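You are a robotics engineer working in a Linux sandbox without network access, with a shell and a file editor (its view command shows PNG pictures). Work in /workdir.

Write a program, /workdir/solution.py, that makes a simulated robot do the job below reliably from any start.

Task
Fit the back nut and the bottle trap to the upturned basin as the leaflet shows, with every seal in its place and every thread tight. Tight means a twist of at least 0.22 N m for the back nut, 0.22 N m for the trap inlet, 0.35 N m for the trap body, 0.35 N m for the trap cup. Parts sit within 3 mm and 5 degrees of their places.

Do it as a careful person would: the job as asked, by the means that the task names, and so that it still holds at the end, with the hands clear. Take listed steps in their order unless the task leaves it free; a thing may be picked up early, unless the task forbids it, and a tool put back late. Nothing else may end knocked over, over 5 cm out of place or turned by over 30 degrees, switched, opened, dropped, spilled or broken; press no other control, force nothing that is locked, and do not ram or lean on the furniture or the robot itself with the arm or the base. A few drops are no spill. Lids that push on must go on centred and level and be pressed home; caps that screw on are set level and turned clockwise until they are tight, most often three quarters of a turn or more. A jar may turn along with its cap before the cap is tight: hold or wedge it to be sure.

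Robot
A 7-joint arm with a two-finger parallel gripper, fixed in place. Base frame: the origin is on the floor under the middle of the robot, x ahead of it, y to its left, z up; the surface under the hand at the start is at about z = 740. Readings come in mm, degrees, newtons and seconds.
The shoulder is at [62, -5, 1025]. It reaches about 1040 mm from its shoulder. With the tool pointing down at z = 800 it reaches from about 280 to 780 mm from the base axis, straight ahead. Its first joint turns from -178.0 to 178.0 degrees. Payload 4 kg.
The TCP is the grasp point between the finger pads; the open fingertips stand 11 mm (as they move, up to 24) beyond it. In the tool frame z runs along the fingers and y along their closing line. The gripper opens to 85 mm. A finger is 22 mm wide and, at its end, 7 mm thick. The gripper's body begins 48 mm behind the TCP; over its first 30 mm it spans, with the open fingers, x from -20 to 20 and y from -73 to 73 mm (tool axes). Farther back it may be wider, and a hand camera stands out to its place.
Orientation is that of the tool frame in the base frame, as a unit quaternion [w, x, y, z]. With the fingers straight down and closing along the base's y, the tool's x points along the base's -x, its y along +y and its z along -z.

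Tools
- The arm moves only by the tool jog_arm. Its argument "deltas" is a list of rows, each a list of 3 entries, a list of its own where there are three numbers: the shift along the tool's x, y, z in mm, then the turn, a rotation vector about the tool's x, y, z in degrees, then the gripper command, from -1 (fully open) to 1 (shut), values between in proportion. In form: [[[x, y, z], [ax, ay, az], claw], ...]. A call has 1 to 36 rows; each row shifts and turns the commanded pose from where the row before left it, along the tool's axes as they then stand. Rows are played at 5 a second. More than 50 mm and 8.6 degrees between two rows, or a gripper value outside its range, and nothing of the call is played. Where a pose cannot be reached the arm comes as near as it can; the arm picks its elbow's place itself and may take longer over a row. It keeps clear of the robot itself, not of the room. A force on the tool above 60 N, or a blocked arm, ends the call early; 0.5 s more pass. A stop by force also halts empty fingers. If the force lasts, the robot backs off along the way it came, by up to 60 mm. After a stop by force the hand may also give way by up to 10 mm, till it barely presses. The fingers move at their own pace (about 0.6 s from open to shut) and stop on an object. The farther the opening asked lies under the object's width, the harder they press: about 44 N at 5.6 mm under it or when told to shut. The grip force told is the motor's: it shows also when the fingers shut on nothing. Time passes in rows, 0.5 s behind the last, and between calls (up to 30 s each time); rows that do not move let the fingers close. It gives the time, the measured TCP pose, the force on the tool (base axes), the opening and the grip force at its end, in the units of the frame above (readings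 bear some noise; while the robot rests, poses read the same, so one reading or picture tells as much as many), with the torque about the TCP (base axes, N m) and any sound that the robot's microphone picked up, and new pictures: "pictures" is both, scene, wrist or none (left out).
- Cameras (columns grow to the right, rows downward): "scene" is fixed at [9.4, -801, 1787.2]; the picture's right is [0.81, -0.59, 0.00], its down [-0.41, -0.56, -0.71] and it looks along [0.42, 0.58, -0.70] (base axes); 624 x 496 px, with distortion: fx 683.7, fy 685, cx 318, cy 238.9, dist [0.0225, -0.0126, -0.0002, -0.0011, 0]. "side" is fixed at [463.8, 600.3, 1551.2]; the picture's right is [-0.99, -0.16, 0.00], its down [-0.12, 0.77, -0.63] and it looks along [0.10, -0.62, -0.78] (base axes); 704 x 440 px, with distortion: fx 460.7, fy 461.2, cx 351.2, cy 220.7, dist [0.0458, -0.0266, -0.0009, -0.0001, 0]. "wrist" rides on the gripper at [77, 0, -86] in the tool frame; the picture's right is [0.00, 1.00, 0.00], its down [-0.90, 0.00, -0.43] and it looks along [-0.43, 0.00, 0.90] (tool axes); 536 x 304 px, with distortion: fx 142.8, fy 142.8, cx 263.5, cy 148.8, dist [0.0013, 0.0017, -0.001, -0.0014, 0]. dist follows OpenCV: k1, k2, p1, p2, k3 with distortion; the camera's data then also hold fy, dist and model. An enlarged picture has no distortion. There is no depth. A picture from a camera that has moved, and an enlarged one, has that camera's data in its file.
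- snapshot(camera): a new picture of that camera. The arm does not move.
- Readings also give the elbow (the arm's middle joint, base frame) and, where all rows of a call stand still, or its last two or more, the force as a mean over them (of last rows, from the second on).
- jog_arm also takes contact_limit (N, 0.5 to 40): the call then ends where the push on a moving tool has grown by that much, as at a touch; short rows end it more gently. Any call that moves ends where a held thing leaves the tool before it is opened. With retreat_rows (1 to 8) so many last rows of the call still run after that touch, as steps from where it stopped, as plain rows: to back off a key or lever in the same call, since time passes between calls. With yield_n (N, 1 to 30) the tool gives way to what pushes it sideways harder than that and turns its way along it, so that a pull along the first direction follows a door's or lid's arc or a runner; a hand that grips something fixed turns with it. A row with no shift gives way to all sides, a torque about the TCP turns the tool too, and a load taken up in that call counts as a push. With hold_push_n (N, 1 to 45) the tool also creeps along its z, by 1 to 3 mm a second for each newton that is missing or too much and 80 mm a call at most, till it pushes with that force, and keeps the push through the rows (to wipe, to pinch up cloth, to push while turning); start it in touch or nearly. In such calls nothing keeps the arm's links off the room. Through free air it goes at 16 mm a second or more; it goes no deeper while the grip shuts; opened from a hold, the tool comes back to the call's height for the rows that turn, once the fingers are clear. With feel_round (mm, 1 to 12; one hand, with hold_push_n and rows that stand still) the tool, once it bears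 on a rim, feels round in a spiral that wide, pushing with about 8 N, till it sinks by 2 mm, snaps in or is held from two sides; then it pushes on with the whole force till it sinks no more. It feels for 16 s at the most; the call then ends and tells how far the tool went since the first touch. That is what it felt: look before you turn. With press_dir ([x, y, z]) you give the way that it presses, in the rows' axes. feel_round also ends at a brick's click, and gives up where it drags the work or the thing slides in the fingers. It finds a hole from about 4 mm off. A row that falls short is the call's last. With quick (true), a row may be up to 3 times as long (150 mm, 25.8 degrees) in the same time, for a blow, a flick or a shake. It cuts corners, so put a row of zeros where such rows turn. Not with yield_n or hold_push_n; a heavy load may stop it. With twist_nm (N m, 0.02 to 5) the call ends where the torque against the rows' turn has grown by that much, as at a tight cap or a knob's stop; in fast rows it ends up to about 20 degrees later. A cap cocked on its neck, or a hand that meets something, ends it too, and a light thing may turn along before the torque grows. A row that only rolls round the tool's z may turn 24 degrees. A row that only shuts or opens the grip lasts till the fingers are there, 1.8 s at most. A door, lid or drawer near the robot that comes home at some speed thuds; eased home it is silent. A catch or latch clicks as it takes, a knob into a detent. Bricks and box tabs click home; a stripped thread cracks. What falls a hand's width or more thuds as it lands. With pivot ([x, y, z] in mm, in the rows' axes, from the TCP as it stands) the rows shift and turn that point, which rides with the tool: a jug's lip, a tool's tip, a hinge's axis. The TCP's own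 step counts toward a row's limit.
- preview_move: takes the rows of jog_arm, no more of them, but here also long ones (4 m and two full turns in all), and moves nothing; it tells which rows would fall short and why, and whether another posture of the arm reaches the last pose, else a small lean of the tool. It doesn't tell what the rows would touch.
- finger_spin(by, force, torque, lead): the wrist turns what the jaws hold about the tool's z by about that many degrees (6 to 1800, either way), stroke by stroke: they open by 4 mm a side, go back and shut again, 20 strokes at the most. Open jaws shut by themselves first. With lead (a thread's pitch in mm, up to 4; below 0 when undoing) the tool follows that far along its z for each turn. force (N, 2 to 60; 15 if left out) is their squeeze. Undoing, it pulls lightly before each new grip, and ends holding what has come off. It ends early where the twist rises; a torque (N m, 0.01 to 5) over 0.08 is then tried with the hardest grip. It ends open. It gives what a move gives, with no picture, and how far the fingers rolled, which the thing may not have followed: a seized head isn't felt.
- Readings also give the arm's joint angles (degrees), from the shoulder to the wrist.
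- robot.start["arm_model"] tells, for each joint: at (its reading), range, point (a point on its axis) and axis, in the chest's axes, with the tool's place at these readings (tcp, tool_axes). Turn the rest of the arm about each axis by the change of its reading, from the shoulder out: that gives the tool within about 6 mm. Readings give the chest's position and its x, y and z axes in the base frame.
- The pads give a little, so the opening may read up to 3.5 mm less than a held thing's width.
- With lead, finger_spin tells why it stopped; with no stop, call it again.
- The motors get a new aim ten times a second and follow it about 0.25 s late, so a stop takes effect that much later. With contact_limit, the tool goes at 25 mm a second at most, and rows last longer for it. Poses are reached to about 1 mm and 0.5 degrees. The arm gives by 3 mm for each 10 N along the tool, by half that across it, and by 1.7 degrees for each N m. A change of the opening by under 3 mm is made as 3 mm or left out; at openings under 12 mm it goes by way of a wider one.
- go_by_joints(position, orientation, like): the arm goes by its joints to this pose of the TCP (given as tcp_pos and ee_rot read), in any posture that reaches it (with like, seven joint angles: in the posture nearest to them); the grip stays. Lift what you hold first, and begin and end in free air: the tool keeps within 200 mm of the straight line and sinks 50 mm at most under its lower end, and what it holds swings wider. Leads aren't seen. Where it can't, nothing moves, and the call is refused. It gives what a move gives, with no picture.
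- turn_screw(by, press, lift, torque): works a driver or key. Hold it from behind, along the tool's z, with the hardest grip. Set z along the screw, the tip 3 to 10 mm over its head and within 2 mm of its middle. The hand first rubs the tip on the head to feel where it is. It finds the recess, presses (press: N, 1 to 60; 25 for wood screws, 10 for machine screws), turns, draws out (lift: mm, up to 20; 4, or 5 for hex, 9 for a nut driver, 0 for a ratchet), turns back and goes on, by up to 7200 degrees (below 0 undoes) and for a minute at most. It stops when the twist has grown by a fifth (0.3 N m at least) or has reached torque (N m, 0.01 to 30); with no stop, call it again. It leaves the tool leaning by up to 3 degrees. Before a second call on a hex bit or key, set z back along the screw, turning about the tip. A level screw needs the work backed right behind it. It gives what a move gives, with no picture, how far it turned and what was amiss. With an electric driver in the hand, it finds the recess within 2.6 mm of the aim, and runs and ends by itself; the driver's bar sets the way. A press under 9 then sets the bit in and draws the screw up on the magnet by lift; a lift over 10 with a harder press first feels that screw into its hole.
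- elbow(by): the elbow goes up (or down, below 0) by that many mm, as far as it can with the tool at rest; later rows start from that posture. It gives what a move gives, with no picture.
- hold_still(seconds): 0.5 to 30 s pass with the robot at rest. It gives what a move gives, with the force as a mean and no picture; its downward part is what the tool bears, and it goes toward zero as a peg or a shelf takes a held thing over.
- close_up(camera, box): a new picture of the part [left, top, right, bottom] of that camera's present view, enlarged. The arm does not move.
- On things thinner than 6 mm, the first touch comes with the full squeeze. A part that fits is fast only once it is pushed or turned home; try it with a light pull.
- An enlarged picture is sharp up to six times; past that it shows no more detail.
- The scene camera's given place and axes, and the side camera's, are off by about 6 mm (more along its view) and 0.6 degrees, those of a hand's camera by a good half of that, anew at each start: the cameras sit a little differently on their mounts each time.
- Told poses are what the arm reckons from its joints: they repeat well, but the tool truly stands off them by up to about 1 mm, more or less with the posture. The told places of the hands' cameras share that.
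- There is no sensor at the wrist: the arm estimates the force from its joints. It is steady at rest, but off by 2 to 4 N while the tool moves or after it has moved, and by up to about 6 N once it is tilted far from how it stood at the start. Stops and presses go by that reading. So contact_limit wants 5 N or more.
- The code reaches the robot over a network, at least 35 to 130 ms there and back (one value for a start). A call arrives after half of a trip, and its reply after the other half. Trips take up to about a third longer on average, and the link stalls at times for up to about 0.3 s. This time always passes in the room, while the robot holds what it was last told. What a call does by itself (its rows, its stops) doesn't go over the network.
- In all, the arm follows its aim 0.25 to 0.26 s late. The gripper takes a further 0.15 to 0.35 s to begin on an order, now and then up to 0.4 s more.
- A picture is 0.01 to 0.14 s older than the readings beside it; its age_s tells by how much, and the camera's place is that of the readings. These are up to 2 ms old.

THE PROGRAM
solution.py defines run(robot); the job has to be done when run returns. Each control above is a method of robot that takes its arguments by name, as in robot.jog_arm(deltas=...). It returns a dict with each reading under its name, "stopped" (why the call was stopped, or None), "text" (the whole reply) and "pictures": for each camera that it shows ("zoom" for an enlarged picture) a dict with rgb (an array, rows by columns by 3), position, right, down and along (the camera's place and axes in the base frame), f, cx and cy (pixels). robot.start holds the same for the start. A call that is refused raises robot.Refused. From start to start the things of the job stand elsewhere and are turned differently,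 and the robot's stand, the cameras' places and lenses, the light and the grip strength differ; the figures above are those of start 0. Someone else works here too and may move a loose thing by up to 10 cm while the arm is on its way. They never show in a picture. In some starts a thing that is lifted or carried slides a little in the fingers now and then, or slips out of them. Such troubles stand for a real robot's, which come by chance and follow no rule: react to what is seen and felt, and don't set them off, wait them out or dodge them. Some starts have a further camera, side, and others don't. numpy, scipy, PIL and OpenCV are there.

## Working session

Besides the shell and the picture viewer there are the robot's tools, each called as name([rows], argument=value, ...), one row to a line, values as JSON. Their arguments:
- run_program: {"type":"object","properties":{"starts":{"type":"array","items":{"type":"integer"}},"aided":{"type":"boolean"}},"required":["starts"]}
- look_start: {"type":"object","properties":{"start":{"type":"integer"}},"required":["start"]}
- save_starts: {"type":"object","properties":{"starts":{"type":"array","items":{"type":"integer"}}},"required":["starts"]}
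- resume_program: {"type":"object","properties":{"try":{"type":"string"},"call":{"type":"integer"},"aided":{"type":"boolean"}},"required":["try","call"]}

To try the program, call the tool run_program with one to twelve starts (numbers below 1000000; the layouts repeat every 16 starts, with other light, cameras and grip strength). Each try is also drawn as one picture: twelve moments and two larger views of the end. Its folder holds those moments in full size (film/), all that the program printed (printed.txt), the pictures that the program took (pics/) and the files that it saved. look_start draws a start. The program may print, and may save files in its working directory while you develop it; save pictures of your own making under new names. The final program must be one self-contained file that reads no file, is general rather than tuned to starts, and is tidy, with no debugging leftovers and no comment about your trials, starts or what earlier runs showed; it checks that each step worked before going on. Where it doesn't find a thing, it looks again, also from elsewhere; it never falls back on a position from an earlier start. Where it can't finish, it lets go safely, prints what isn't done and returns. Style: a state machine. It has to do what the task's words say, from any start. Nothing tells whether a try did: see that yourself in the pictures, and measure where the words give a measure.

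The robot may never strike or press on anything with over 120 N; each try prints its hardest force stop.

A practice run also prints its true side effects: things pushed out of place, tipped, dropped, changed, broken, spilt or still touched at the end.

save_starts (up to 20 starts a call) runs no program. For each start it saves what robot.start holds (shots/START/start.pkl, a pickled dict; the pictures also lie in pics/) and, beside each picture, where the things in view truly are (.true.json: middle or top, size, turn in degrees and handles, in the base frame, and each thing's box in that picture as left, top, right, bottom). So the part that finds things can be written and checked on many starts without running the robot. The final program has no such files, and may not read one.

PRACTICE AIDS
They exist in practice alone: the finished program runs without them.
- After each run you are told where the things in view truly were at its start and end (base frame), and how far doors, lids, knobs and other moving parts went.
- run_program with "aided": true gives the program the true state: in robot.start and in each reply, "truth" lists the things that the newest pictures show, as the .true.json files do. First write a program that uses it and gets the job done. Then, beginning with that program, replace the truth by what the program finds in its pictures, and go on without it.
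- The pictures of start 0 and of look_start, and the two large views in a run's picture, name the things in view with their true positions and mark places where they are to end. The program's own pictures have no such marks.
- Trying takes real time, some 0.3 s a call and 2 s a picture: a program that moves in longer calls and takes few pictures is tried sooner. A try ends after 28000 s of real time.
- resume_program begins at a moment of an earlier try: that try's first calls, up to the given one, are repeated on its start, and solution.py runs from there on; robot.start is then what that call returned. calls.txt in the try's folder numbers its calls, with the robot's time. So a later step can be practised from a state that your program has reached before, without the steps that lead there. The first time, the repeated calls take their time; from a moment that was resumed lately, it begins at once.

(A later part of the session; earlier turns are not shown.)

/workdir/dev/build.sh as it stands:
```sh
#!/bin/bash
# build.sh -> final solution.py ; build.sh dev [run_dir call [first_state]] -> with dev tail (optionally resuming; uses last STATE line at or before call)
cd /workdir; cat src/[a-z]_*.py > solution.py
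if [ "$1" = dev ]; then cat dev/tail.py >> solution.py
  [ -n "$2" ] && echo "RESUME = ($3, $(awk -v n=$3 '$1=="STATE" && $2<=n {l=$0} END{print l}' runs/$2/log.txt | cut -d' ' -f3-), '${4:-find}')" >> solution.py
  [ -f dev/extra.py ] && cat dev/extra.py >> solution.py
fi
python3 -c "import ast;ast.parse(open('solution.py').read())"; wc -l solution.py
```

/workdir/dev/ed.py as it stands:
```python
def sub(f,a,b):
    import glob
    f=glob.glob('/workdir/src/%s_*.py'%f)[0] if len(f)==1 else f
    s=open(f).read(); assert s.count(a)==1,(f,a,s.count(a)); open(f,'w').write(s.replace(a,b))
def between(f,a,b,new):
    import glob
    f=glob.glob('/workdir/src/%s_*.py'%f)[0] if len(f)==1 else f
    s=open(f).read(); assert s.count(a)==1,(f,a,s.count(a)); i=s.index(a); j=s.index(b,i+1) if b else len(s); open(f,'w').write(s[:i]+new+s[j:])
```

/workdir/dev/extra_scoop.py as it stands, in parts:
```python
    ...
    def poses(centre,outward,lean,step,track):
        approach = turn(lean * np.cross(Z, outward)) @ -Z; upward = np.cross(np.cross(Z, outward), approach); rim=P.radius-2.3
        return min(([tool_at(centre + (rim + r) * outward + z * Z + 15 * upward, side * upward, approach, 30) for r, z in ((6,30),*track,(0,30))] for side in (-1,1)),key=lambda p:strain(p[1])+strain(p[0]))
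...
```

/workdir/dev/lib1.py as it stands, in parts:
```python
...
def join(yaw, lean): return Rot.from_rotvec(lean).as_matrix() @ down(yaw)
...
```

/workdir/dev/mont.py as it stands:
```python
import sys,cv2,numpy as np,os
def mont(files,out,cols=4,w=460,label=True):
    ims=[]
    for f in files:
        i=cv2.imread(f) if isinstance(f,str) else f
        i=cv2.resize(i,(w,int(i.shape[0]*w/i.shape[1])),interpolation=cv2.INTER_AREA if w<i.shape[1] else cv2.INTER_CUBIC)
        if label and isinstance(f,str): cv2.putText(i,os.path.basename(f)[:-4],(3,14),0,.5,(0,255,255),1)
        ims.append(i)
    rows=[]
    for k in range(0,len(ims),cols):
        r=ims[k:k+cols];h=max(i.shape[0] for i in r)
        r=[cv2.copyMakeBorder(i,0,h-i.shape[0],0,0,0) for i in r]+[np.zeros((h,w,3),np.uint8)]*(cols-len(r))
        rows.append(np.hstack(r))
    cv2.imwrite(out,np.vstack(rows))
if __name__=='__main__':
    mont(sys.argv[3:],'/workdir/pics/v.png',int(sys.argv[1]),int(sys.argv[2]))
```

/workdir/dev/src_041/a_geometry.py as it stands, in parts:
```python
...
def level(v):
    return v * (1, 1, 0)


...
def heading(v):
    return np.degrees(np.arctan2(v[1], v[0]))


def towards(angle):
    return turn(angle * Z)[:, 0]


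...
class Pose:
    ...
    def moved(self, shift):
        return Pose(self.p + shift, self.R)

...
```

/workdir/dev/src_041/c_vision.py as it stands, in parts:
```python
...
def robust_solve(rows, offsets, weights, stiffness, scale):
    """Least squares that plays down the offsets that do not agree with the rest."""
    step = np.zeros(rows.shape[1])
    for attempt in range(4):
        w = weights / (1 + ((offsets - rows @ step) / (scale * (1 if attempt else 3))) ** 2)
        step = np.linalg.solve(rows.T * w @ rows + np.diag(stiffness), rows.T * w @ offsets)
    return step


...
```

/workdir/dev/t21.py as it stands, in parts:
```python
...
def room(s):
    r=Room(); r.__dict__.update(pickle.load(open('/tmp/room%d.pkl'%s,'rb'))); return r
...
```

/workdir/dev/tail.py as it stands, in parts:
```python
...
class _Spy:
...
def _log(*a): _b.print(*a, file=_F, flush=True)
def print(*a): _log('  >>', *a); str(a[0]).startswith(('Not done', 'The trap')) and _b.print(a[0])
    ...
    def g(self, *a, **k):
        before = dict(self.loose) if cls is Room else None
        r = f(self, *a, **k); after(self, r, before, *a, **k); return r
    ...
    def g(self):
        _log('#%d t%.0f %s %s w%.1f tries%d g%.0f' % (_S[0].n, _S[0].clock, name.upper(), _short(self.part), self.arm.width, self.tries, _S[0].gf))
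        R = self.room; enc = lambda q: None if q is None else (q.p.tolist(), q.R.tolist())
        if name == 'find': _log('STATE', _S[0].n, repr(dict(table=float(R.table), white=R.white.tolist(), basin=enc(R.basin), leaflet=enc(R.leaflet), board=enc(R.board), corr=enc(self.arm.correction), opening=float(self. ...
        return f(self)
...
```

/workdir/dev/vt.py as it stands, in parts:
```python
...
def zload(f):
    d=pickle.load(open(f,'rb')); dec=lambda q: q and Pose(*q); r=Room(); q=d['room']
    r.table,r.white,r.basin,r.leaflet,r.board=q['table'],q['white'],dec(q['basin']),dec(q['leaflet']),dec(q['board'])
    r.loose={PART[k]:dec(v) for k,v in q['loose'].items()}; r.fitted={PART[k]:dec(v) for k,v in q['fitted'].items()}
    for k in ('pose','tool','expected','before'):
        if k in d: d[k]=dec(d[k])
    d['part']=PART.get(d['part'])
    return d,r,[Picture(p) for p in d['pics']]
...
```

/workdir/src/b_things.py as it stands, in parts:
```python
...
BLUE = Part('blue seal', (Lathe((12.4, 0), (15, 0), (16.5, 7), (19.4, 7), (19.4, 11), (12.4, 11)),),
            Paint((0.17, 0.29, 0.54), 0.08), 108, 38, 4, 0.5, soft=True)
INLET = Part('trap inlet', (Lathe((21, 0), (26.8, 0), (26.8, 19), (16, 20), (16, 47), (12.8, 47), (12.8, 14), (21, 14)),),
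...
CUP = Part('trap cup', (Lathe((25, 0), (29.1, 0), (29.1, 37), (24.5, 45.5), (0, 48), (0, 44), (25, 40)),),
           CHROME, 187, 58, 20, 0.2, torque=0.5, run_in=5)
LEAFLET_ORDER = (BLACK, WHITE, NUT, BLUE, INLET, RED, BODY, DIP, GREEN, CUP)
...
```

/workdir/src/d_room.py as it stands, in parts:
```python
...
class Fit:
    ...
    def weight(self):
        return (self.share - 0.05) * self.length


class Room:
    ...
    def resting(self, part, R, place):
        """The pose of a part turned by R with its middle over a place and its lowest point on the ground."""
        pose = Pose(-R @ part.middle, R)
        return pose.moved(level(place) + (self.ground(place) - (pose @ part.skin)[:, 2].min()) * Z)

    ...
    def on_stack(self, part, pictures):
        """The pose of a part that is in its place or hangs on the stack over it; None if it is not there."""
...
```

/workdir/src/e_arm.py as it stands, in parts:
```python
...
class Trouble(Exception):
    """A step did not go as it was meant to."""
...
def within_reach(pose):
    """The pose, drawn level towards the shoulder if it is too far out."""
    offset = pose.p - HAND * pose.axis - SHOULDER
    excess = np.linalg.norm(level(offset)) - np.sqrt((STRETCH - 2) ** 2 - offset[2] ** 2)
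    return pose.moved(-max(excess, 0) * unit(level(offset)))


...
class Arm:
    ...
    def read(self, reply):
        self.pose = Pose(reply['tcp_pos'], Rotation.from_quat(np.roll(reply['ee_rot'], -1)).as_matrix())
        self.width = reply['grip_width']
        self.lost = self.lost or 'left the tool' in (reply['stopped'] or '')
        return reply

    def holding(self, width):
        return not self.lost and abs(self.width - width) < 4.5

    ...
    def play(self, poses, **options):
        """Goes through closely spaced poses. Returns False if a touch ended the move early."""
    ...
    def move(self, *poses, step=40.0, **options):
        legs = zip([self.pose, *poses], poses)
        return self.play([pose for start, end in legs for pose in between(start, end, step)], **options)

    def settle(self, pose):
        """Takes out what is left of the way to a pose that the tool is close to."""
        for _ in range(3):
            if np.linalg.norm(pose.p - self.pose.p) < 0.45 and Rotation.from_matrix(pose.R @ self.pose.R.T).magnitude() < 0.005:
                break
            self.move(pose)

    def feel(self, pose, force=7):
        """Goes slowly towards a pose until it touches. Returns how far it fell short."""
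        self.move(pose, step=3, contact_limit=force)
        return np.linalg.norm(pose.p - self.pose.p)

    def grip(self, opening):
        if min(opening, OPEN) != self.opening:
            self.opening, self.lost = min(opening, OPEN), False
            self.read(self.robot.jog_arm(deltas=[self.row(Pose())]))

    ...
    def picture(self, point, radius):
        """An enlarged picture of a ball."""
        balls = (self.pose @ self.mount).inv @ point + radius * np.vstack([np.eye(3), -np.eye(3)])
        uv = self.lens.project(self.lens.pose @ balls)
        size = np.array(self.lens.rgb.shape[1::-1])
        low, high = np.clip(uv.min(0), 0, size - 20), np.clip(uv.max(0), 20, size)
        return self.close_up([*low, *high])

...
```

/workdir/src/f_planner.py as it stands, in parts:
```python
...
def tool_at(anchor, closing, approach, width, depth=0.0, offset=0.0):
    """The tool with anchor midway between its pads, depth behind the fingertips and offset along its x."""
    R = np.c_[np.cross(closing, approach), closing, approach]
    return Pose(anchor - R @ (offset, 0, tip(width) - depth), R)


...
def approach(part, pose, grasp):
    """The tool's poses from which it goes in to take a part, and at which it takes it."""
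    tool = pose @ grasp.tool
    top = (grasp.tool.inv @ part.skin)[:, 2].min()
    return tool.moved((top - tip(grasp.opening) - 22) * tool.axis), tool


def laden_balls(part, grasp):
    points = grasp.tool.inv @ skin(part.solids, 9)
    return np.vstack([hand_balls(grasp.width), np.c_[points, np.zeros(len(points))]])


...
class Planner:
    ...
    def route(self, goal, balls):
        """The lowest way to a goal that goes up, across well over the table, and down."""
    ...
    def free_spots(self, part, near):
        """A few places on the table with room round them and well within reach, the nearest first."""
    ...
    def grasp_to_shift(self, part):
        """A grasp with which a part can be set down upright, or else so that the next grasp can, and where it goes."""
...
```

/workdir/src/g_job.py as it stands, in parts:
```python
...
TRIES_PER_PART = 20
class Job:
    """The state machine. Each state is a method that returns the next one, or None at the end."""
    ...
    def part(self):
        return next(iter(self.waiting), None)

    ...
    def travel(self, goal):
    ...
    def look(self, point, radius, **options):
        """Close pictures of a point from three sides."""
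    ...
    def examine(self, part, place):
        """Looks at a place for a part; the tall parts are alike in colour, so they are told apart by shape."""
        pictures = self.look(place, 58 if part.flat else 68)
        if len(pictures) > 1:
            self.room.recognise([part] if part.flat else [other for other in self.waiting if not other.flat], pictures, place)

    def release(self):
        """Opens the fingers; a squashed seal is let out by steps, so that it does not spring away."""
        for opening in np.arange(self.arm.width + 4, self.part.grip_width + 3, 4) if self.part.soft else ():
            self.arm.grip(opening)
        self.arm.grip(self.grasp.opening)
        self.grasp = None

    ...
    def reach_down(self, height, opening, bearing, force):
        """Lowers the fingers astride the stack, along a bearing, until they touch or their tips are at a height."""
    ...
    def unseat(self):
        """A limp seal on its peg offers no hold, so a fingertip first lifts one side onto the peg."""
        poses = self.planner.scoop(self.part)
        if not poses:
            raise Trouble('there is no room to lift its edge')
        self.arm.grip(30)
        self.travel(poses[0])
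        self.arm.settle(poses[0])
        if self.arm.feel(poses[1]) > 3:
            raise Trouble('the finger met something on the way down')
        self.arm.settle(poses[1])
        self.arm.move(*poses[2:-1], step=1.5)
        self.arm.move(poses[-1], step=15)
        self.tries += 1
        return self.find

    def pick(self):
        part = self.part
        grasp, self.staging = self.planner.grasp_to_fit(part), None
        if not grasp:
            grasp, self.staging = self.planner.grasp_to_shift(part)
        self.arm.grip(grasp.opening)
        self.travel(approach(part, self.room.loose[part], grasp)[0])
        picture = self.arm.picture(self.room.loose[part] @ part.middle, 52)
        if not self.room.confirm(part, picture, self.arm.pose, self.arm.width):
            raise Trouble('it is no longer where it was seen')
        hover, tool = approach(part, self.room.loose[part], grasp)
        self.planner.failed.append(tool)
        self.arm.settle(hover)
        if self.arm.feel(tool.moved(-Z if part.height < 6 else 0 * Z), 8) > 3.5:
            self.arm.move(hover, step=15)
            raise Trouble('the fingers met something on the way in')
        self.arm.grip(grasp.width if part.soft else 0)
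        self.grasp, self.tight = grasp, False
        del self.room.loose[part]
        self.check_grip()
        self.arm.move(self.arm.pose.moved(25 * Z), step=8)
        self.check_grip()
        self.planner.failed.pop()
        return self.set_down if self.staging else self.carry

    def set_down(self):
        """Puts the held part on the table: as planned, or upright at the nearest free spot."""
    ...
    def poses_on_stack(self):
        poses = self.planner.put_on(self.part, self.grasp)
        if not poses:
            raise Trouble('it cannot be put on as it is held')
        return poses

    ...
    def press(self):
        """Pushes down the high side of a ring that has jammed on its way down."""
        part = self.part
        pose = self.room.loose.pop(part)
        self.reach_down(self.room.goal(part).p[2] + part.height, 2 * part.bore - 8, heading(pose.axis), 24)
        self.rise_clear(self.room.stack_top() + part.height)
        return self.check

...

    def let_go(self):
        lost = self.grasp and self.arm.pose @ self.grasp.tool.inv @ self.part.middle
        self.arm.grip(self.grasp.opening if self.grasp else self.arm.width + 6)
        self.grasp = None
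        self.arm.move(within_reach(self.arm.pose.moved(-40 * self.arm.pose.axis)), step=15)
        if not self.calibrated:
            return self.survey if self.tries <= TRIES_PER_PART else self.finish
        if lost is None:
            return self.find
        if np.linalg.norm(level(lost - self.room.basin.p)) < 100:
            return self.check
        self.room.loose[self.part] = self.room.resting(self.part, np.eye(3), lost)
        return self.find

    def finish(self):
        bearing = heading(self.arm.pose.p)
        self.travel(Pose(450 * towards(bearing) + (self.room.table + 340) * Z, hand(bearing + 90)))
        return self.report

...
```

```bash
cd /workdir; cat > /tmp/p1.py <<'E'
exec(open('/workdir/dev/ed.py').read())
sub('g',"self.arm.move(*poses[2:-1], step=1.5)","self.arm.move(*poses[2:-1], step=5)")
sub('d',"""        return (self.share - 0.05) * self.length
""","""        \"\"\"The evidence for the fit; less for an upturned cup, whose mouth looks much like its bright closed end.\"\"\"
        return (self.share - 0.05) * self.length * (0.75 if self.part is CUP and self.pose.tilt > 135 else 1)
""")
sub('g',"""    def release(self):
""","""    def close_on(self, grasp):
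        \"\"\"Shuts the fingers. A limp washer that buckles round its peg is let spring back and gripped anew.\"\"\"
        buckles = self.part.limp and not grasp.pinch
        for attempt in range(4 if buckles else 1):
            self.arm.grip(grasp.opening)
            self.arm.grip(grasp.width if self.part.soft else grasp.width - 5.6 if buckles else 0)
            if self.arm.holding(grasp.width):
                break

    def release(self):
""".replace('for attempt','for _'))
sub('g',"        self.arm.grip(grasp.width if part.soft else 0)\n","        self.close_on(grasp)\n")
between('g',"    def let_go(self):","    def finish(self):",'''    def let_go(self):
        """Opens the fingers and backs away; then looks for the part under the hand, or on the stack if that is near."""
        held, place = self.grasp, self.arm.pose.p
        self.arm.grip(held.opening if held else self.arm.width + 6)
        self.grasp = None
        self.arm.move(within_reach(self.arm.pose.moved(-40 * self.arm.pose.axis)), step=15)
        if not self.calibrated:
            return self.survey if self.tries <= TRIES_PER_PART else self.finish
        if (held or self.part not in self.room.loose) and np.linalg.norm(level(place - self.room.basin.p)) < 100:
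            return self.check
        if held:
            self.room.loose[self.part] = self.room.resting(self.part, np.eye(3), place + 15 * self.arm.pose.axis)
        return self.find

''')
sub('g',"""        self.reach_down(self.room.goal(part).p[2] + part.height, 2 * part.bore - 8, heading(pose.axis), 24)
""","""        opening = 2 * part.bore - (8 if self.tries % 2 else 1)
        self.reach_down(self.room.goal(part).p[2] + part.height, opening, heading(pose.axis), 24)
""")
E
python3 /tmp/p1.py
cat > dev/extra.py <<'E'

def _exp(self):
    A,R=self.arm,self.room; S=_S[0]; P=BLUE; res={}
    R.fitted={p:R.goal(p) for p in LEAFLET_ORDER[:3]}
    def T():
        A.picture(A.pose@(30*Z),70); t=S.truth[P.name]; return np.array(t['centre'],float),t['tilt']
    V=dict(cur=(4,23,0,4),up=(4,23,1.5,4),w31=(4,31,0,4),hi=(7,23,0,4),hi31=(7,31,0,4),fast=(7,31,0,20))
    axis=level(R.basin.p); home=level(self.planner.free_spots(P,R.loose[P].p)[0]); yaw=towards(0)
    self.examine(P,R.loose[P].p); c=np.array(S.truth[P.name]['centre'],float); t=0
    rng=np.random.default_rng(1)
    for k in range(66):
      try:
        name=list(V)[k%6]; lev,w,up,step=V[name]
        c0=c-5.5*Z; tool=min((tool_at(c0+lev*Z+level(rng.normal(0,.5,3)),s*yaw,-Z,w) for s in (-1,1)),key=strain)
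        A.grip(54); self.travel(tool.moved(25*Z)); A.settle(tool.moved(25*Z)); A.move(tool,step=6); A.settle(tool); A.grip(w); A.move(A.pose.moved(25*Z),step=8)
        goal=tool.moved(axis+(R.table+108)*Z-c0+level(rng.normal(0,.5,3))); self.travel(goal.moved(20*Z)); A.settle(goal.moved(20*Z))
        left=A.feel(goal.moved(-3*Z))
        if up: A.move(A.pose.moved(up*Z))
        c1,t1=T(); s=''
        for o in np.arange(A.width+step,41,step): A.grip(o)
        A.grip(54); c2,t2=T()
        ok=t2<5 and abs(c2[2]-853.3)<1.5
        res.setdefault(name,[]).append('%s l%.1f z%.0f t%d>%d'%('OK' if ok else '--',left,c1[2],t1,t2))
        if ok:
            tool=min((tool_at(axis+(R.table+115.3)*Z,s*yaw,-Z,25) for s in (-1,1)),key=strain); A.move(tool); A.settle(tool); A.grip(25); A.move(A.pose.moved(20*Z),step=8)
            down=tool.moved(home-axis-107.5*Z); self.travel(down.moved(15*Z)); A.feel(down,6)
            for o in (29,33,37,41,54): A.grip(o)
            A.move(A.pose.moved(25*Z),step=10); c,t=T()
        else: A.move(A.pose.moved(40*Z),step=10); c,t=T()
        for n in range(6):
            if t<4 and abs(c[2]-745.5)<1.5: break
            _log('EXP fix',name,c,t)
            if c[2]>840: R.loose[P]=R.on_stack(P,self.look(axis+860*Z,55,distance=200,slant=40))
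            else: R.loose.pop(P,None); self.examine(P,c)
            g,self.staging=self.planner.grasp_to_shift(P); A.grip(g.opening); h,tl=approach(P,R.loose[P],g); self.travel(h); A.settle(h); A.feel(tl,8); A.grip(g.width); self.grasp=g; del R.loose[P]
            A.move(A.pose.moved(25*Z),step=8); self.set_down(); self.look(R.loose[P].p,60); tt=S.truth[P.name]; c,t=np.array(tt['centre'],float),tt['tilt']
        R.loose.pop(P,None)
      except Exception as e:
        _log('EXP',repr(e)[:80]); self.grasp=None; A.grip(54); A.move(A.pose.moved(40*Z),step=8); c,t=T()
        if t>4 or abs(c[2]-745.5)>1.5: _log('EXP stop',c,t); break
    for k,v in res.items(): _log('EXP',k,', '.join(v))
Job.find=_exp
E
dev/build.sh dev 043_start11 90
```

```text
1764 solution.py
```

resume_program(try="043_start11", call=90, aided=true)

```text
start 11: the program ran to its end; ended at 331 s after 89 calls; force stops 0; side effects: none; picture: runs/050_start11/film.png
truly, at the start (base frame, mm): thick black washer middle [550.0, 119.0, 764.0], turned -95.0 degrees; white washer middle [648.0, 210.0, 762.0], turned -95.0 degrees; blue seal middle [412.0, 14.0, 745.0], turned -29.0 degrees; red seal middle [559.0, 218.0, 762.0], turned -95.0 degrees; dip tube middle [581.0, -334.0, 770.0], turned -115.0 degrees; green seal middle [729.0, 103.0, 762.0], turned -95.0 degrees; back nut middle [427.0, 178.0, 747.0], turned -154.0 degrees; trap inlet middle [490.0, -332.0, 763.0], turned -39.0 degrees; trap body middle [752.0, -414.0, 767.0], turned 168.0 degrees; trap cup middle [440.0, -64.0, 764.0], turned 2.0 degrees
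truly, at the end (base frame, mm): thick black washer middle [550.0, 119.0, 764.0], turned -95.0 degrees; white washer middle [648.0, 210.0, 762.0], turned -95.0 degrees; blue seal middle [619.0, -150.0, 853.0], turned -31.0 degrees; red seal middle [559.0, 218.0, 762.0], turned -95.0 degrees; dip tube middle [581.0, -334.0, 770.0], turned -115.0 degrees; green seal middle [729.0, 103.0, 762.0], turned -95.0 degrees; back nut middle [427.0, 178.0, 747.0], turned -154.0 degrees; trap inlet middle [490.0, -332.0, 763.0], turned -39.0 degrees; trap body middle [752.0, -414.0, 767.0], turned 168.0 degrees; trap cup middle [440.0, -64.0, 764.0], turned 2.0 degrees; leaflet middle [906.0, -136.0, 873.0], turned -93.0 degrees; seal board middle [644.0, 161.0, 751.0], turned -95.0 degrees
calls 178 clock 331 cpu 13
```

```bash
cd /workdir; grep -v "^STATE\|feel left" runs/050_start11/log.txt | cut -c1-250 | tail -20
```

```text
    z001 recognise blue [412.7  12.5 740.5] 0.52 err[ 0.7 -1.5  1. ] tilt0/0
EXP fix cur [ 618. -151.  853.] 0
    z002 on_stack [ 0.4 -1.2  0.1] 0.60 err[ 1.  -1.2  1.1] tilt0/0
    grasp pitch 30 open 54 lean 30 -> [ 538.7 -431.   740.5] tilt 0 lean 30
#146 t282 SET_DOWN blue w23.1 tries0 g0
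EXP fix cur [ 618. -150.  853.] 0
    z003 on_stack [ 0.  -0.   0.2] 0.60 err[ 0.7 -1.   1.2] tilt0/0
    grasp pitch 15 open 54 lean 15 -> [ 538.7 -431.   740.5] tilt 0 lean 15
     ! jog_arm  ['stopped in row 2: the held thing left the tool; the commanded pose is now the measured one']
EXP Trouble('stopped in row 2: the held thing left the tool; the commanded pose is n
EXP stop [ 619. -150.  853.] 0
EXP cur OK l5.8 z857 t8>0
```

```bash
cd /workdir; cat > dev/t31.py <<'E'
exec(open('/workdir/dev/vt.py').read())
for a,b in (('043_start14/z028_hand_blue','043_start14/z029_chk_blue'),('043_start6/z026_hand_blue','043_start6/z027_chk_blue')):
    d,r,p=zload('/workdir/runs/'+a+'.pkl'); e,r,p=zload('/workdir/runs/'+b+'.pkl')
    print(d['tool'].R[:,1],d['tool'].R[:,0],(e['pose'].p-r.goal(BLUE).p)@d['tool'].R, e['pose'].axis@d['tool'].R, e['truth']['blue seal']['centre'], r.basin.p)
E
python3 dev/t31.py; awk '/PLACE blue/{p=1} /FIND inlet/{p=0} p' runs/043_start14/log.txt | cut -c1-150| head -5; sed -n 232,250p runs/043_start14/calls.txt | cut -c1-200;  python3 dev/mont.py 1 1400 runs/043_start14/z029_chk_blue.jpg runs/043_start6/z027_chk_blue.jpg
```

```text
[ 0.7  -0.71  0.01] [ 0.7   0.7  -0.14] [-0.94 10.69 -8.19] [-0.11 -0.71 -0.69] [623.0, -105.0, 860.0] [618.02 -99.99 740.34]
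[ 0.71 -0.71 -0.  ] [0.71 0.71 0.  ] [ -0.07  -7.6  -18.15] [0.01 0.   1.  ] [713.0, -44.0, 860.0] [717.27 -49.37 739.9 ]
#236 t515 PLACE blue w24.1 tries0 g0
    feel left [ 0.1  0.4 -5.3]
#247 t528 CHECK blue w54.1 tries0 g0
    z029 on_stack [ 7.6 -7.4  8.3] 0.43 err[-0.2  0.4  0.5] tilt46/46
#254 t538 PRESS blue w85.3 tries1 g0
232 512.4 s jog_arm
233 513.2 s jog_arm
234 514.1 s jog_arm
235 514.9 s jog_arm
236 515.0 s close_up
237 516.2 s jog_arm
238 517.1 s jog_arm
239 517.9 s jog_arm
240 518.7 s jog_arm
241 520.9 s jog_arm
242 522.4 s jog_arm
243 523.7 s jog_arm
244 525.1 s jog_arm
245 526.1 s jog_arm
246 527.3 s jog_arm
247 528.4 s jog_arm
248 529.8 s jog_arm
249 531.7 s jog_arm
250 531.8 s close_up
```

View /workdir/pics/v.png

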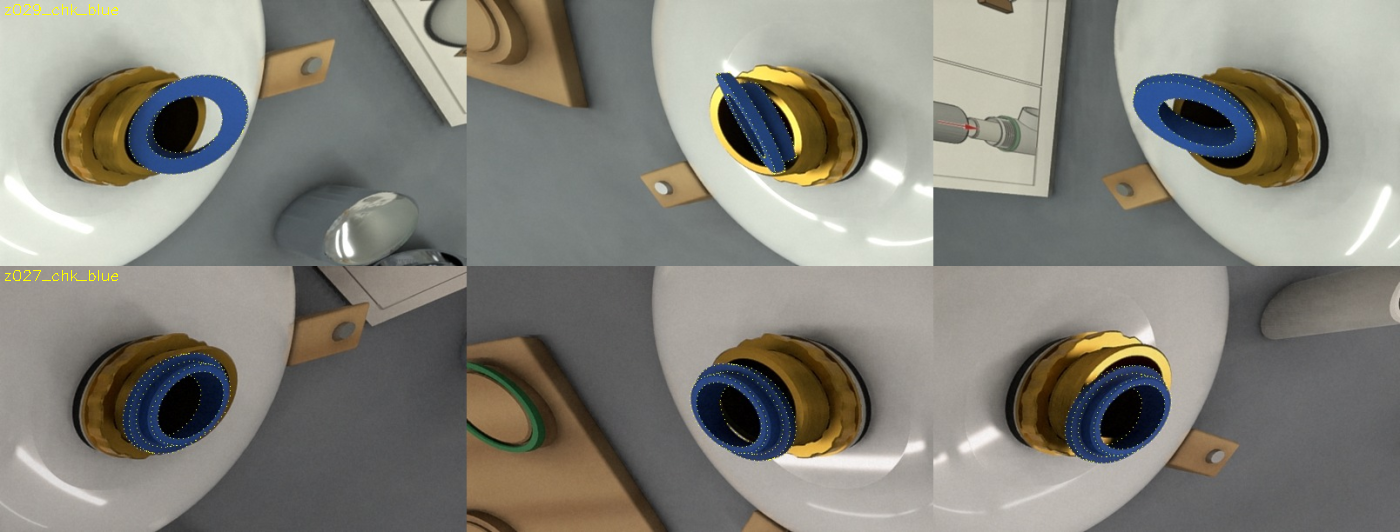

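```bash
cd /workdir; cat > dev/extra.py <<'E'

def _exp(self):
    A,R=self.arm,self.room; S=_S[0]; P=BLUE; res={}
    def T():
        A.picture(A.pose@(20*Z),70); t=S.truth[P.name]; return np.array(t['centre'],float),t['tilt']
    V=dict(cur=(4,23,4),w31=(4,31,4),hi=(6.5,23,4),fast=(4,23,40),hifast=(6.5,23,40),lo=(1,23,4))
    yaw=towards(0); home=None
    self.examine(P,R.loose[P].p); c=np.array(S.truth[P.name]['centre'],float); t=0; R.loose.pop(P); home=self.planner.free_spots(P,c)[0]
    rng=np.random.default_rng(1)
    for k in range(96):
      try:
        name=list(V)[k%6]; lev,w,step=V[name]
        c0=level(c)+740*Z; tool=min((tool_at(c0+lev*Z+level(rng.normal(0,.6,3)),s*yaw,-Z,w) for s in (-1,1)),key=strain)
        A.grip(54)
        if np.linalg.norm(A.pose.p-tool.p)>60: self.travel(tool.moved(25*Z))
        A.move(tool.moved(20*Z),tool,step=6); A.settle(tool); A.grip(w); A.move(A.pose.moved(25*Z),step=8)
        goal=tool.moved(level(home-c0)+3*Z)
        if k==0: self.travel(goal.moved(20*Z))
        A.move(goal.moved(20*Z),goal,step=6); A.settle(goal); c1,t1=T()
        for o in np.arange(A.width+step,41,step): A.grip(o)
        A.grip(54); A.move(A.pose.moved(22*Z),step=11); c,t=T()
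        res.setdefault(name,[]).append('%s%.0f%s'%('' if c1[2]>746.5 else 'drop',np.linalg.norm(level(c-c1)),'' if t<5 else 't%d'%t))
        if t>170: pass
        elif t>5: _log('EXP stop',c,t); break
        for n in range(4):
            if t<4: break
            R.loose.pop(P,None); self.examine(P,c)
            g,self.staging=self.planner.grasp_to_shift(P); A.grip(g.opening); h,tl=approach(P,R.loose[P],g); self.travel(h); A.settle(h); A.feel(tl,8); A.grip(g.width); self.grasp=g; del R.loose[P]
            A.move(A.pose.moved(25*Z),step=8); self.set_down(); self.look(R.loose.pop(P).p,60); tt=S.truth[P.name]; c,t=np.array(tt['centre'],float),tt['tilt']; home=c
      except Exception as e:
        res.setdefault(name,[]).append('X'); self.grasp=None; A.grip(54); A.move(A.pose.moved(20*Z),step=8); c,t=T()
        if t>4 or abs(c[2]-745.5)>1.5: _log('EXP stop',c,t); break
    for k,v in res.items(): _log('EXP',k,' '.join(v))
Job.find=_exp
E
dev/build.sh dev 043_start11 90
```

```text
1756 solution.py
```

resume_program(try="043_start11", call=90, aided=true)

```text
start 11: the program ran to its end; ended at 1710 s after 1452 calls; force stops 0; side effects: none; picture: runs/051_start11/film.png
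truly, at the start (base frame, mm): thick black washer middle [550.0, 119.0, 764.0], turned -95.0 degrees; white washer middle [648.0, 210.0, 762.0], turned -95.0 degrees; blue seal middle [412.0, 14.0, 745.0], turned -29.0 degrees; red seal middle [559.0, 218.0, 762.0], turned -95.0 degrees; dip tube middle [581.0, -334.0, 770.0], turned -115.0 degrees; green seal middle [729.0, 103.0, 762.0], turned -95.0 degrees; back nut middle [427.0, 178.0, 747.0], turned -154.0 degrees; trap inlet middle [490.0, -332.0, 763.0], turned -39.0 degrees; trap body middle [752.0, -414.0, 767.0], turned 168.0 degrees; trap cup middle [440.0, -64.0, 764.0], turned 2.0 degrees
truly, at the end (base frame, mm): thick black washer middle [550.0, 119.0, 764.0], turned -95.0 degrees; white washer middle [648.0, 210.0, 762.0], turned -95.0 degrees; blue seal middle [419.0, 289.0, 745.0], turned -30.0 degrees; red seal middle [559.0, 218.0, 762.0], turned -95.0 degrees; dip tube middle [581.0, -334.0, 770.0], turned -115.0 degrees; green seal middle [729.0, 103.0, 762.0], turned -95.0 degrees; back nut middle [427.0, 178.0, 747.0], turned -154.0 degrees; trap inlet middle [490.0, -332.0, 763.0], turned -39.0 degrees; trap body middle [752.0, -414.0, 767.0], turned 168.0 degrees; trap cup middle [440.0, -64.0, 764.0], turned 2.0 degrees; seal board middle [644.0, 161.0, 751.0], turned -95.0 degrees
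calls 1541 clock 1710 cpu 7
```

```bash
cd /workdir; grep "EXP" runs/051_start11/log.txt | cut -c1-250 | tail -20
```

```text
EXP cur X 1 1 0 0 1 0 0 1 1 0 1 2 1 0 0
EXP w31 1 1 drop0 drop0 drop0 drop1 drop0 0 drop0 drop0 drop1 drop0 drop0 drop0 drop0 drop0
EXP hi 1 0 0 0 0 0 0 1 0 0 0 0 1 0 2 0
EXP fast 2 2 0 1 1 0 1 1 4 0 1 1 0 1 5 1
EXP hifast 0 0 0 0 0 0 drop0 0 0 0 0 0 0 0 drop0 0
EXP lo 0 1 1 0 0 0 0 0 0 1 1 0 1 0 0 0
```

```bash
cd /workdir; cat > /tmp/p2.py <<'E'
exec(open('/workdir/dev/ed.py').read())
sub('b',"0.08), 108, 38, 4, 0.5, soft=True)","0.08), 108, 38, 5.5, 0.5, soft=True)")
sub('g',"(8 if self.tries % 2 else 1)","(8 if self.tries % 2 else 0.5)")
E
python3 /tmp/p2.py; cp dev/extra.py dev/extra_blue.py
grep -h "left the tool\|heard" runs/0[34][0-9]*/log.txt | cut -c1-120 | sort | uniq -c; python3 dev/an.py 041 | grep "left the\|not hold\|==" | cut -c1-330
cat > dev/extra_drop.py <<'E'

_carry=Job.carry; _dropped=set(); _rng=[]
def _c(self):
    if not _rng: _rng.append(np.random.default_rng(int(abs(self.room.basin.p[1])*100)))
    if self.part not in _dropped:
        _dropped.add(self.part); A=self.arm
        way=self.planner.route(self.poses_on_stack()[0],laden_balls(self.part,self.grasp))
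        poses=[p for a,b in zip([A.pose,*way],way) for p in between(a,b)]
        k=int(_rng[0].uniform(.05,.8)*len(poses)); A.play(poses[:k+1]); o=A.opening
        A.grip(self.grasp.opening+4); _log('  >> : : DROP at',A.pose.p); A.grip(o); A.lost=True
        raise Trouble('dropped')
    return _carry(self)
_c.__name__='carry'; Job.carry=_c
E
cp dev/extra_drop.py dev/extra.py; dev/build.sh dev
```

```text
      1      ! jog_arm  ['stopped in row 1: the held thing left the tool; the commanded pose is now the measured one']
      7      ! jog_arm  ['stopped in row 3: the held thing left the tool; the commanded pose is now the measured one']
      1      ! jog_arm  ['stopped in row 5: the held thing left the tool; the commanded pose is now the measured one']
      1      ! jog_arm ['stopped in row 14: the held thing left the tool; the commanded pose is now the measured one'] 
      1      ! jog_arm ['stopped in row 1: the held thing left the tool; the commanded pose is now the measured one'] 
      1      ! jog_arm ['stopped in row 4: the held thing left the tool; the commanded pose is now the measured one'] 
      2      ! jog_arm ['stopped in row 5: the held thing left the tool; the commanded pose is now the measured one'] 
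      1   >> black washer: carry: stopped in row 5: the held thing left the tool; the commanded pose is now the measured one
      3   >> green seal: press: stopped in row 3: the held thing left the tool; the commanded pose is now the measured one
      1   >> trap body: carry: stopped in row 3: the held thing left the tool; the commanded pose is now the measured one
      1   >> trap body: set_down: stopped in row 14: the held thing left the tool; the commanded pose is now the measured one
      1   >> trap body: set_down: stopped in row 5: the held thing left the tool; the commanded pose is now the measured one
      1   >> trap cup: set_down: stopped in row 5: the held thing left the tool; the commanded pose is now the measured one
      1   >> trap inlet: pick: stopped in row 4: the held thing left the tool; the commanded pose is now the measured one
      1 EXP stopped in row 3: the held thing left the tool; the commanded pose is now the measured one
      1 stopped in row 1: the held thing left the tool; the commanded pose is now the measured one
== 041_start10
== 041_start12
 body#362 f p sd f (z044 rec err[1.9, 2.4, -0.1] t0/0) p c {stopped in row 3: the held thing left the tool; the commande} RECOVER LET_GO f p c pl T 850 41! k yaw-94/-95 
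== 041_start2
 cup#598 f p {the fingers do not hold it} RECOVER LET_GO f p c pl T 870 31! k 
== 041_start3
== 041_start4
== 041_start9
 black#0 BEGIN SURVEY CALIBRATE SEARCH f p {the fingers do not hold it} RECOVER LET_GO f p c pl k 
 cup#560 f p c (z061 in_ err[4.8, -1.3, 5.5] t9/0) (z061 slid[5.1, -0.2, -7.1]) pl FEELROUND c {stopped in row 3: the arm was blocked; the commanded pose is} RECOVER sd {stopped in row 5: the held thing left the tool; the commande} LET_GO f (z062 none) SURVEY SEARCH (z064 none) (z065 none) (z066 none) (z067 none) (z068 none) k T
1734 solution.py
```

run_program(starts=[32,33,39,45], aided=true)

```text
start 32: the program ran to its end; ended at 2489 s after 807 calls; force stops 0; side effects: none; picture: runs/052_start32/film.png
truly, at the start (base frame, mm): thick black washer middle [571.0, 218.0, 764.0], turned -92.0 degrees; white washer middle [664.0, 315.0, 762.0], turned -92.0 degrees; blue seal middle [475.0, 61.0, 745.0], turned 49.0 degrees; red seal middle [574.0, 318.0, 762.0], turned -92.0 degrees; dip tube middle [512.0, -141.0, 770.0], turned 90.0 degrees; green seal middle [751.0, 212.0, 762.0], turned -92.0 degrees; back nut middle [623.0, 139.0, 747.0], turned 149.0 degrees; trap inlet middle [668.0, -427.0, 763.0], turned -65.0 degrees; trap body middle [571.0, -343.0, 767.0], turned 109.0 degrees; trap cup middle [496.0, -227.0, 764.0], turned -95.0 degrees
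truly, at the end (base frame, mm): thick black washer middle [718.0, -50.0, 814.0], turned -90.0 degrees; white washer middle [718.0, -50.0, 820.0], turned -132.0 degrees; blue seal middle [717.0, -50.0, 853.0], turned 60.0 degrees; red seal middle [718.0, -51.0, 865.0], turned -110.0 degrees; dip tube middle [436.0, -219.0, 756.0], turned 98.0 degrees; green seal middle [746.0, 215.0, 762.0], turned -92.0 degrees; back nut middle [718.0, -50.0, 829.0], turned 58.0 degrees; trap inlet middle [718.0, -50.0, 866.0], turned -73.0 degrees; trap body middle [719.0, -61.0, 903.0], turned -83.0 degrees; trap cup middle [496.0, -227.0, 764.0], turned -95.0 degrees
Not done: dip tube, green seal, trap cup
calls 807 clock 2488 cpu 1473

start 33: the program ran to its end; ended at 3301 s after 1107 calls; force stops 0; side effects: none; picture: runs/052_start33/film.png
truly, at the start (base frame, mm): thick black washer middle [532.0, 165.0, 764.0], turned -84.0 degrees; white washer middle [612.0, 274.0, 762.0], turned -84.0 degrees; blue seal middle [720.0, 38.0, 745.0], turned 150.0 degrees; red seal middle [522.0, 265.0, 762.0], turned -84.0 degrees; dip tube middle [453.0, -228.0, 770.0], turned 159.0 degrees; green seal middle [711.0, 184.0, 762.0], turned -84.0 degrees; back nut middle [416.0, 210.0, 747.0], turned -3.0 degrees; trap inlet middle [701.0, -365.0, 763.0], turned -91.0 degrees; trap body middle [510.0, -432.0, 767.0], turned -160.0 degrees; trap cup middle [738.0, -524.0, 764.0], turned -106.0 degrees
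truly, at the end (base frame, mm): thick black washer middle [618.0, -100.0, 814.0], turned 21.0 degrees; white washer middle [618.0, -100.0, 820.0], turned -165.0 degrees; blue seal middle [617.0, -100.0, 853.0], turned 108.0 degrees; red seal middle [618.0, -100.0, 865.0], turned 22.0 degrees; dip tube middle [300.0, -408.0, 756.0], turned -45.0 degrees; green seal middle [711.0, 183.0, 762.0], turned -84.0 degrees; back nut middle [618.0, -100.0, 829.0], turned -109.0 degrees; trap inlet middle [618.0, -100.0, 866.0], turned -76.0 degrees; trap body middle [619.0, -111.0, 903.0], turned -85.0 degrees; trap cup middle [738.0, -524.0, 764.0], turned -106.0 degrees
Not done: dip tube, green seal, trap cup
calls 1107 clock 3301 cpu 2126

start 39: the program ran to its end; ended at 3176 s after 992 calls; force stops 0; side effects: none; picture: runs/052_start39/film.png
truly, at the start (base frame, mm): thick black washer middle [522.0, 51.0, 764.0], turned -92.0 degrees; white washer middle [616.0, 148.0, 762.0], turned -92.0 degrees; blue seal middle [405.0, -72.0, 745.0], turned -76.0 degrees; red seal middle [526.0, 151.0, 762.0], turned -92.0 degrees; dip tube middle [531.0, -320.0, 770.0], turned -102.0 degrees; green seal middle [702.0, 45.0, 762.0], turned -92.0 degrees; back nut middle [492.0, 271.0, 747.0], turned 67.0 degrees; trap inlet middle [460.0, -274.0, 763.0], turned 105.0 degrees; trap body middle [691.0, -422.0, 767.0], turned 104.0 degrees; trap cup middle [507.0, -439.0, 764.0], turned -137.0 degrees
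truly, at the end (base frame, mm): thick black washer middle [618.0, -150.0, 814.0], turned 152.0 degrees; white washer middle [619.0, -150.0, 820.0], turned -57.0 degrees; blue seal middle [618.0, -149.0, 853.0], turned -50.0 degrees; red seal middle [526.0, 151.0, 762.0], turned -92.0 degrees; dip tube middle [531.0, -320.0, 770.0], turned -102.0 degrees; green seal middle [702.0, 45.0, 762.0], turned -92.0 degrees; back nut middle [618.0, -150.0, 829.0], turned 63.0 degrees; trap inlet middle [618.0, -150.0, 866.0], turned 104.0 degrees; trap body middle [691.0, -422.0, 767.0], turned 104.0 degrees; trap cup middle [507.0, -439.0, 764.0], turned -137.0 degrees; seal board middle [614.0, 98.0, 751.0], turned -92.0 degrees; leaflet middle [896.0, -170.0, 873.0], turned -89.0 degrees
Not done: trap inlet, red seal, trap body, dip tube, green seal, trap cup
calls 992 clock 3176 cpu 4100

start 45: the program ran to its end; ended at 1157 s after 475 calls; force stops 0; side effects: none; picture: runs/052_start45/film.png
truly, at the start (base frame, mm): thick black washer middle [484.0, 77.0, 764.0], turned -86.0 degrees; white washer middle [566.0, 184.0, 762.0], turned -86.0 degrees; blue seal middle [490.0, 284.0, 745.0], turned 96.0 degrees; red seal middle [477.0, 177.0, 762.0], turned -86.0 degrees; dip tube middle [627.0, -291.0, 770.0], turned -141.0 degrees; green seal middle [664.0, 91.0, 762.0], turned -86.0 degrees; back nut middle [721.0, 324.0, 747.0], turned 135.0 degrees; trap inlet middle [491.0, -83.0, 763.0], turned -65.0 degrees; trap body middle [660.0, -375.0, 767.0], turned -179.0 degrees; trap cup middle [461.0, -175.0, 764.0], turned -178.0 degrees; seal board middle [570.0, 134.0, 751.0], turned -86.0 degrees
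truly, at the end (base frame, mm): thick black washer middle [564.0, 4.0, 765.0], turned -122.0 degrees; white washer middle [566.0, 184.0, 762.0], turned -86.0 degrees; blue seal middle [490.0, 284.0, 745.0], turned 96.0 degrees; red seal middle [477.0, 177.0, 762.0], turned -86.0 degrees; dip tube middle [627.0, -291.0, 770.0], turned -141.0 degrees; green seal middle [664.0, 91.0, 762.0], turned -86.0 degrees; back nut middle [721.0, 324.0, 747.0], turned 135.0 degrees; trap inlet middle [491.0, -83.0, 763.0], turned -65.0 degrees; trap body middle [660.0, -375.0, 767.0], turned -179.0 degrees; trap cup middle [461.0, -175.0, 764.0], turned -178.0 degrees; seal board middle [570.0, 134.0, 751.0], turned -86.0 degrees
Not done: black washer, white washer, back nut, blue seal, trap inlet, red seal, trap body, dip tube, green seal, trap cup
calls 475 clock 1157 cpu 470
```

```bash
cd /workdir; python3 dev/an.py 052 | sed 's/RECOVER LET_GO/RL/g; s/{DROP at \[\([^]]*\)\]} {dropped}/DROP[\1]/g; s/SURVEY SEARCH/SS/g' | cut -c1-900
```

```text
== 052_start32

 black#0 BEGIN SURVEY CALIBRATE SEARCH f p {heard: thud']} DROP[626.3 118.1 868.5] RL f p c pl k 
 white#145 f p {heard: thud']} DROP[697.   96.1 883.7] RL f p c pl k 
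 nut#194 f p DROP[670.8  44.4 880. ] RL f (z026 none) SS f p c pl T 940 142! k 
 blue#278 f p DROP[475.1  61.1 854.8] RL f p c pl k 
 inlet#334 f p {heard: thud']} DROP[ 667.9 -426.4  851.8] RL f p c pl T 870 209! k 
 red#395 f u f p DROP[573.9 319.2 863.8] RL f p c pl k PRESS k 
 body#480 f p sd f p {heard: thud']} DROP[ 621.6 -242.8  942.9] RL f (z057 none) SS f p sd f p sd f p c pl T 850 41! k yaw-82/-83 
 tube#626 f p {heard: thud, thud, thud']} DROP[652.3 -74.9 994.6] RL k (z070 None) SS f p {there is no way to take it} RL f p {there is no way to take it} RL f p {there is no way to take it} RL f p {there is no way to take it} RL f p {there is no way to take it} RL f p {there is no way to take it} RL f p {there is no way to take it} RL f p {there is no way to take it} RL f p {there is no way to take it} RL f p {there is no way to take it} RL f p {there is no way to take it} RL f p {there is no way to take it} RL f p {there is no way to take it} RL f p {there is no way to take it} RL f p {there is no way to take it} RL f p {there is no way to take it} RL f p {there is no way to take it} RL f p {there is no way to take it} RL f p {there is no way to take it} RL f p {there is no way to take it} RL f FINISH {dip tube, green seal, trap cup}
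== 052_start33

 black#0 BEGIN SURVEY CALIBRATE SEARCH f p DROP[595.3 -33.8 892.1] RL k (z014 None) SS (z016 none) (z017 none) (z018 none) (z019 none) (z020 none) k (z021 None) SS f p c pl k (z027 on_ err[-1.7, 0.7, -42.6] t1/178) 
 white#218 f p DROP[616.1 -24.8 895.3] RL k (z030 None) SS (z032 rec err[-12.6, -212.1, -20.5] t0/0) f (z033 rec err[-12.4, -212.3, -20.5] t0/0) p (z034 con err[-12.3, -212.5, -20.5] t0/0) c (z035 in_ err[2.9, -373.3, 106.5] t0/0) pl k 
 nut#293 f p DROP[594.4 -69.4 905. ] RL k (z039 None) SS f p c pl T 970 95! k 
 blue#375 f p DROP[657.9 -44.3 891.9] RL k (z048 None) SS f p {the fingers met something on the way in} RL f p {the fingers met something on the way in} RL f p {the fingers met something on the way in} RL f p sd f p c pl k 
 inlet#529 f p {heard: thud']} DROP[ 680.6 -299.4  868.1] RL f p c pl T 860 225! k 
 red#592 f u f p {heard: thud']} DROP[562.8  98.  903.5] RL f (z072 none) SS (z074 rec err[-2.3, -0.3, 0.0] t0/0) f p c pl k 
 body#685 f p sd f p sd f p sd f p DROP[ 597.9 -170.6  979.5] RL k (z087 None) SS f p sd f p c pl T 850 47! k yaw-84/-85 
 tube#851 f (z096 none) SS f p {heard: thud']} DROP[ 538.  -168.8 1001.4] RL f (z101 none) SS (z103 none) (z104 none) (z105 none) (z106 none) (z107 none) k (z108 None) SS (z110 none) (z111 none) f p {there is no way to take it} RL f p {there is no way to take it} RL f p {there is no way to take it} RL f p {there is no way to take it} RL f p {there is no way to take it} RL f p {there is no way to take it} RL f p {there is no way to take it} RL f p {there is no way to take it} RL f p {there is no way to take it} RL f p {there is no way to take it} RL f p {there is no way to take it} RL f p {there is no way to take it} RL f p {there is no way to take it} RL f p {there is no way to take it} RL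 f p {there is no way to take it} RL f p {there is no way to take it} RL f p {there is no way to take it} RL f p {there is no way to take it} RL f FINISH {dip tube, green seal, trap cup}
== 052_start39

 black#0 BEGIN SURVEY CALIBRATE SEARCH f p DROP[569.5 -49.4 876.6] RL f (z014 none) SS (z016 none) (z017 none) (z018 none) (z019 none) (z020 none) k (z021 None) SS (z023 rec err[-0.3, -0.2, 0.0] t25/155) f (z024 rec err[-0.3, -0.2, -0.3] t25/155) p (z025 con err[0.1, -0.3, -0.3] t25/155) c pl k (z027 on_ err[-1.0, 0.1, -41.1] t1/177) 
 white#218 f p DROP[616.6  -0.5 875.4] RL f (z030 rec err[-1.3, -142.4, -8.6] t15/0) p (z031 con err[-2.0, -143.0, -8.6] t15/0) c (z032 in_ err[0.7, -297.9, 106.9] t0/0) pl k 
 nut#273 f p DROP[564.3  25.4 885.3] RL f p c pl T 920 177! k 
 blue#334 f p {heard: thud']} DROP[402.5 -71.6 855.1] RL f p sd f p c pl k PRESS k CENTRE k PRESS k CENTRE k PRESS k CENTRE k PRESS k 
 inlet#525 f p {heard: thud']} DROP[ 538.6 -210.4  883.2] RL k (z057 None) SS f p sd f (z062 none) SS (z064 none) (z065 none) (z066 none) (z067 none) (z068 none) k (z069 None) SS (z071 none) (z072 none) (z073 none) (z074 none) (z075 none) k (z076 None) SS (z078 none) (z079 none) (z080 none) (z081 none) (z082 none) k (z083 None) SS (z085 none) (z086 none) (z087 none) (z088 none) (z089 none) k (z090 None) SS (z092 none) (z093 none) (z094 none) (z095 none) (z096 none) k (z097 None) SS (z099 none) (z100 none) (z101 none) (z102 none) (z103 none) k (z104 None) SS (z106 none) (z107 none) (z108 none) f p sd f p c pl T 920 199! k {the arm fell short} RL k {the arm fell short} RL k {the arm fell short} RL k {the arm fell short} RL k {the arm fell short} RL k {the arm fell short} RL k {the arm fell short} RL k {the arm fell short} RL k {the arm fell short} {trap inlet, red seal, trap body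, dip tube
== 052_start45

 black#0 BEGIN SURVEY CALIBRATE SEARCH f p DROP[641.4 -74.  899.7] RL k (z014 None) SS (z016 none) (z017 none) (z018 none) (z019 none) (z020 none) k (z021 None) SS (z023 none) (z024 rec err[-1.0, -0.1, 0.6] t57/123) f (z025 rec err[-1.0, -0.3, 0.5] t57/123) p (z026 con err[-1.0, -0.3, 0.5] t57/123) {the fingers do not hold it} RL f (z027 rec err[-0.7, 0.2, 0.3] t56/124) p (z028 con err[-0.5, -0.0, 0.3] t56/124) {the fingers do not hold it} RL f (z029 rec err[-0.4, 0.1, -0.3] t55/125) p (z030 con err[-0.4, -0.1, -0.3] t55/125) {the fingers do not hold it} RL f (z031 rec err[-0.1, -0.3, 0.7] t56/124) p (z032 con err[-0.1, -0.2, 0.7] t56/124) {the fingers do not hold it} RL f (z033 rec err[-1.0, 0.5, 0.2] t56/124) p (z034 con err[-1.0, 0.5, 0.2] t56/124) {the fingers do not hold it} RL f (z035 rec err[-1.0, 0.5, -0.1] t56/124) p {there is no way to take it} RL f (z036 rec err[-1.1, 0.7, 0.3
```

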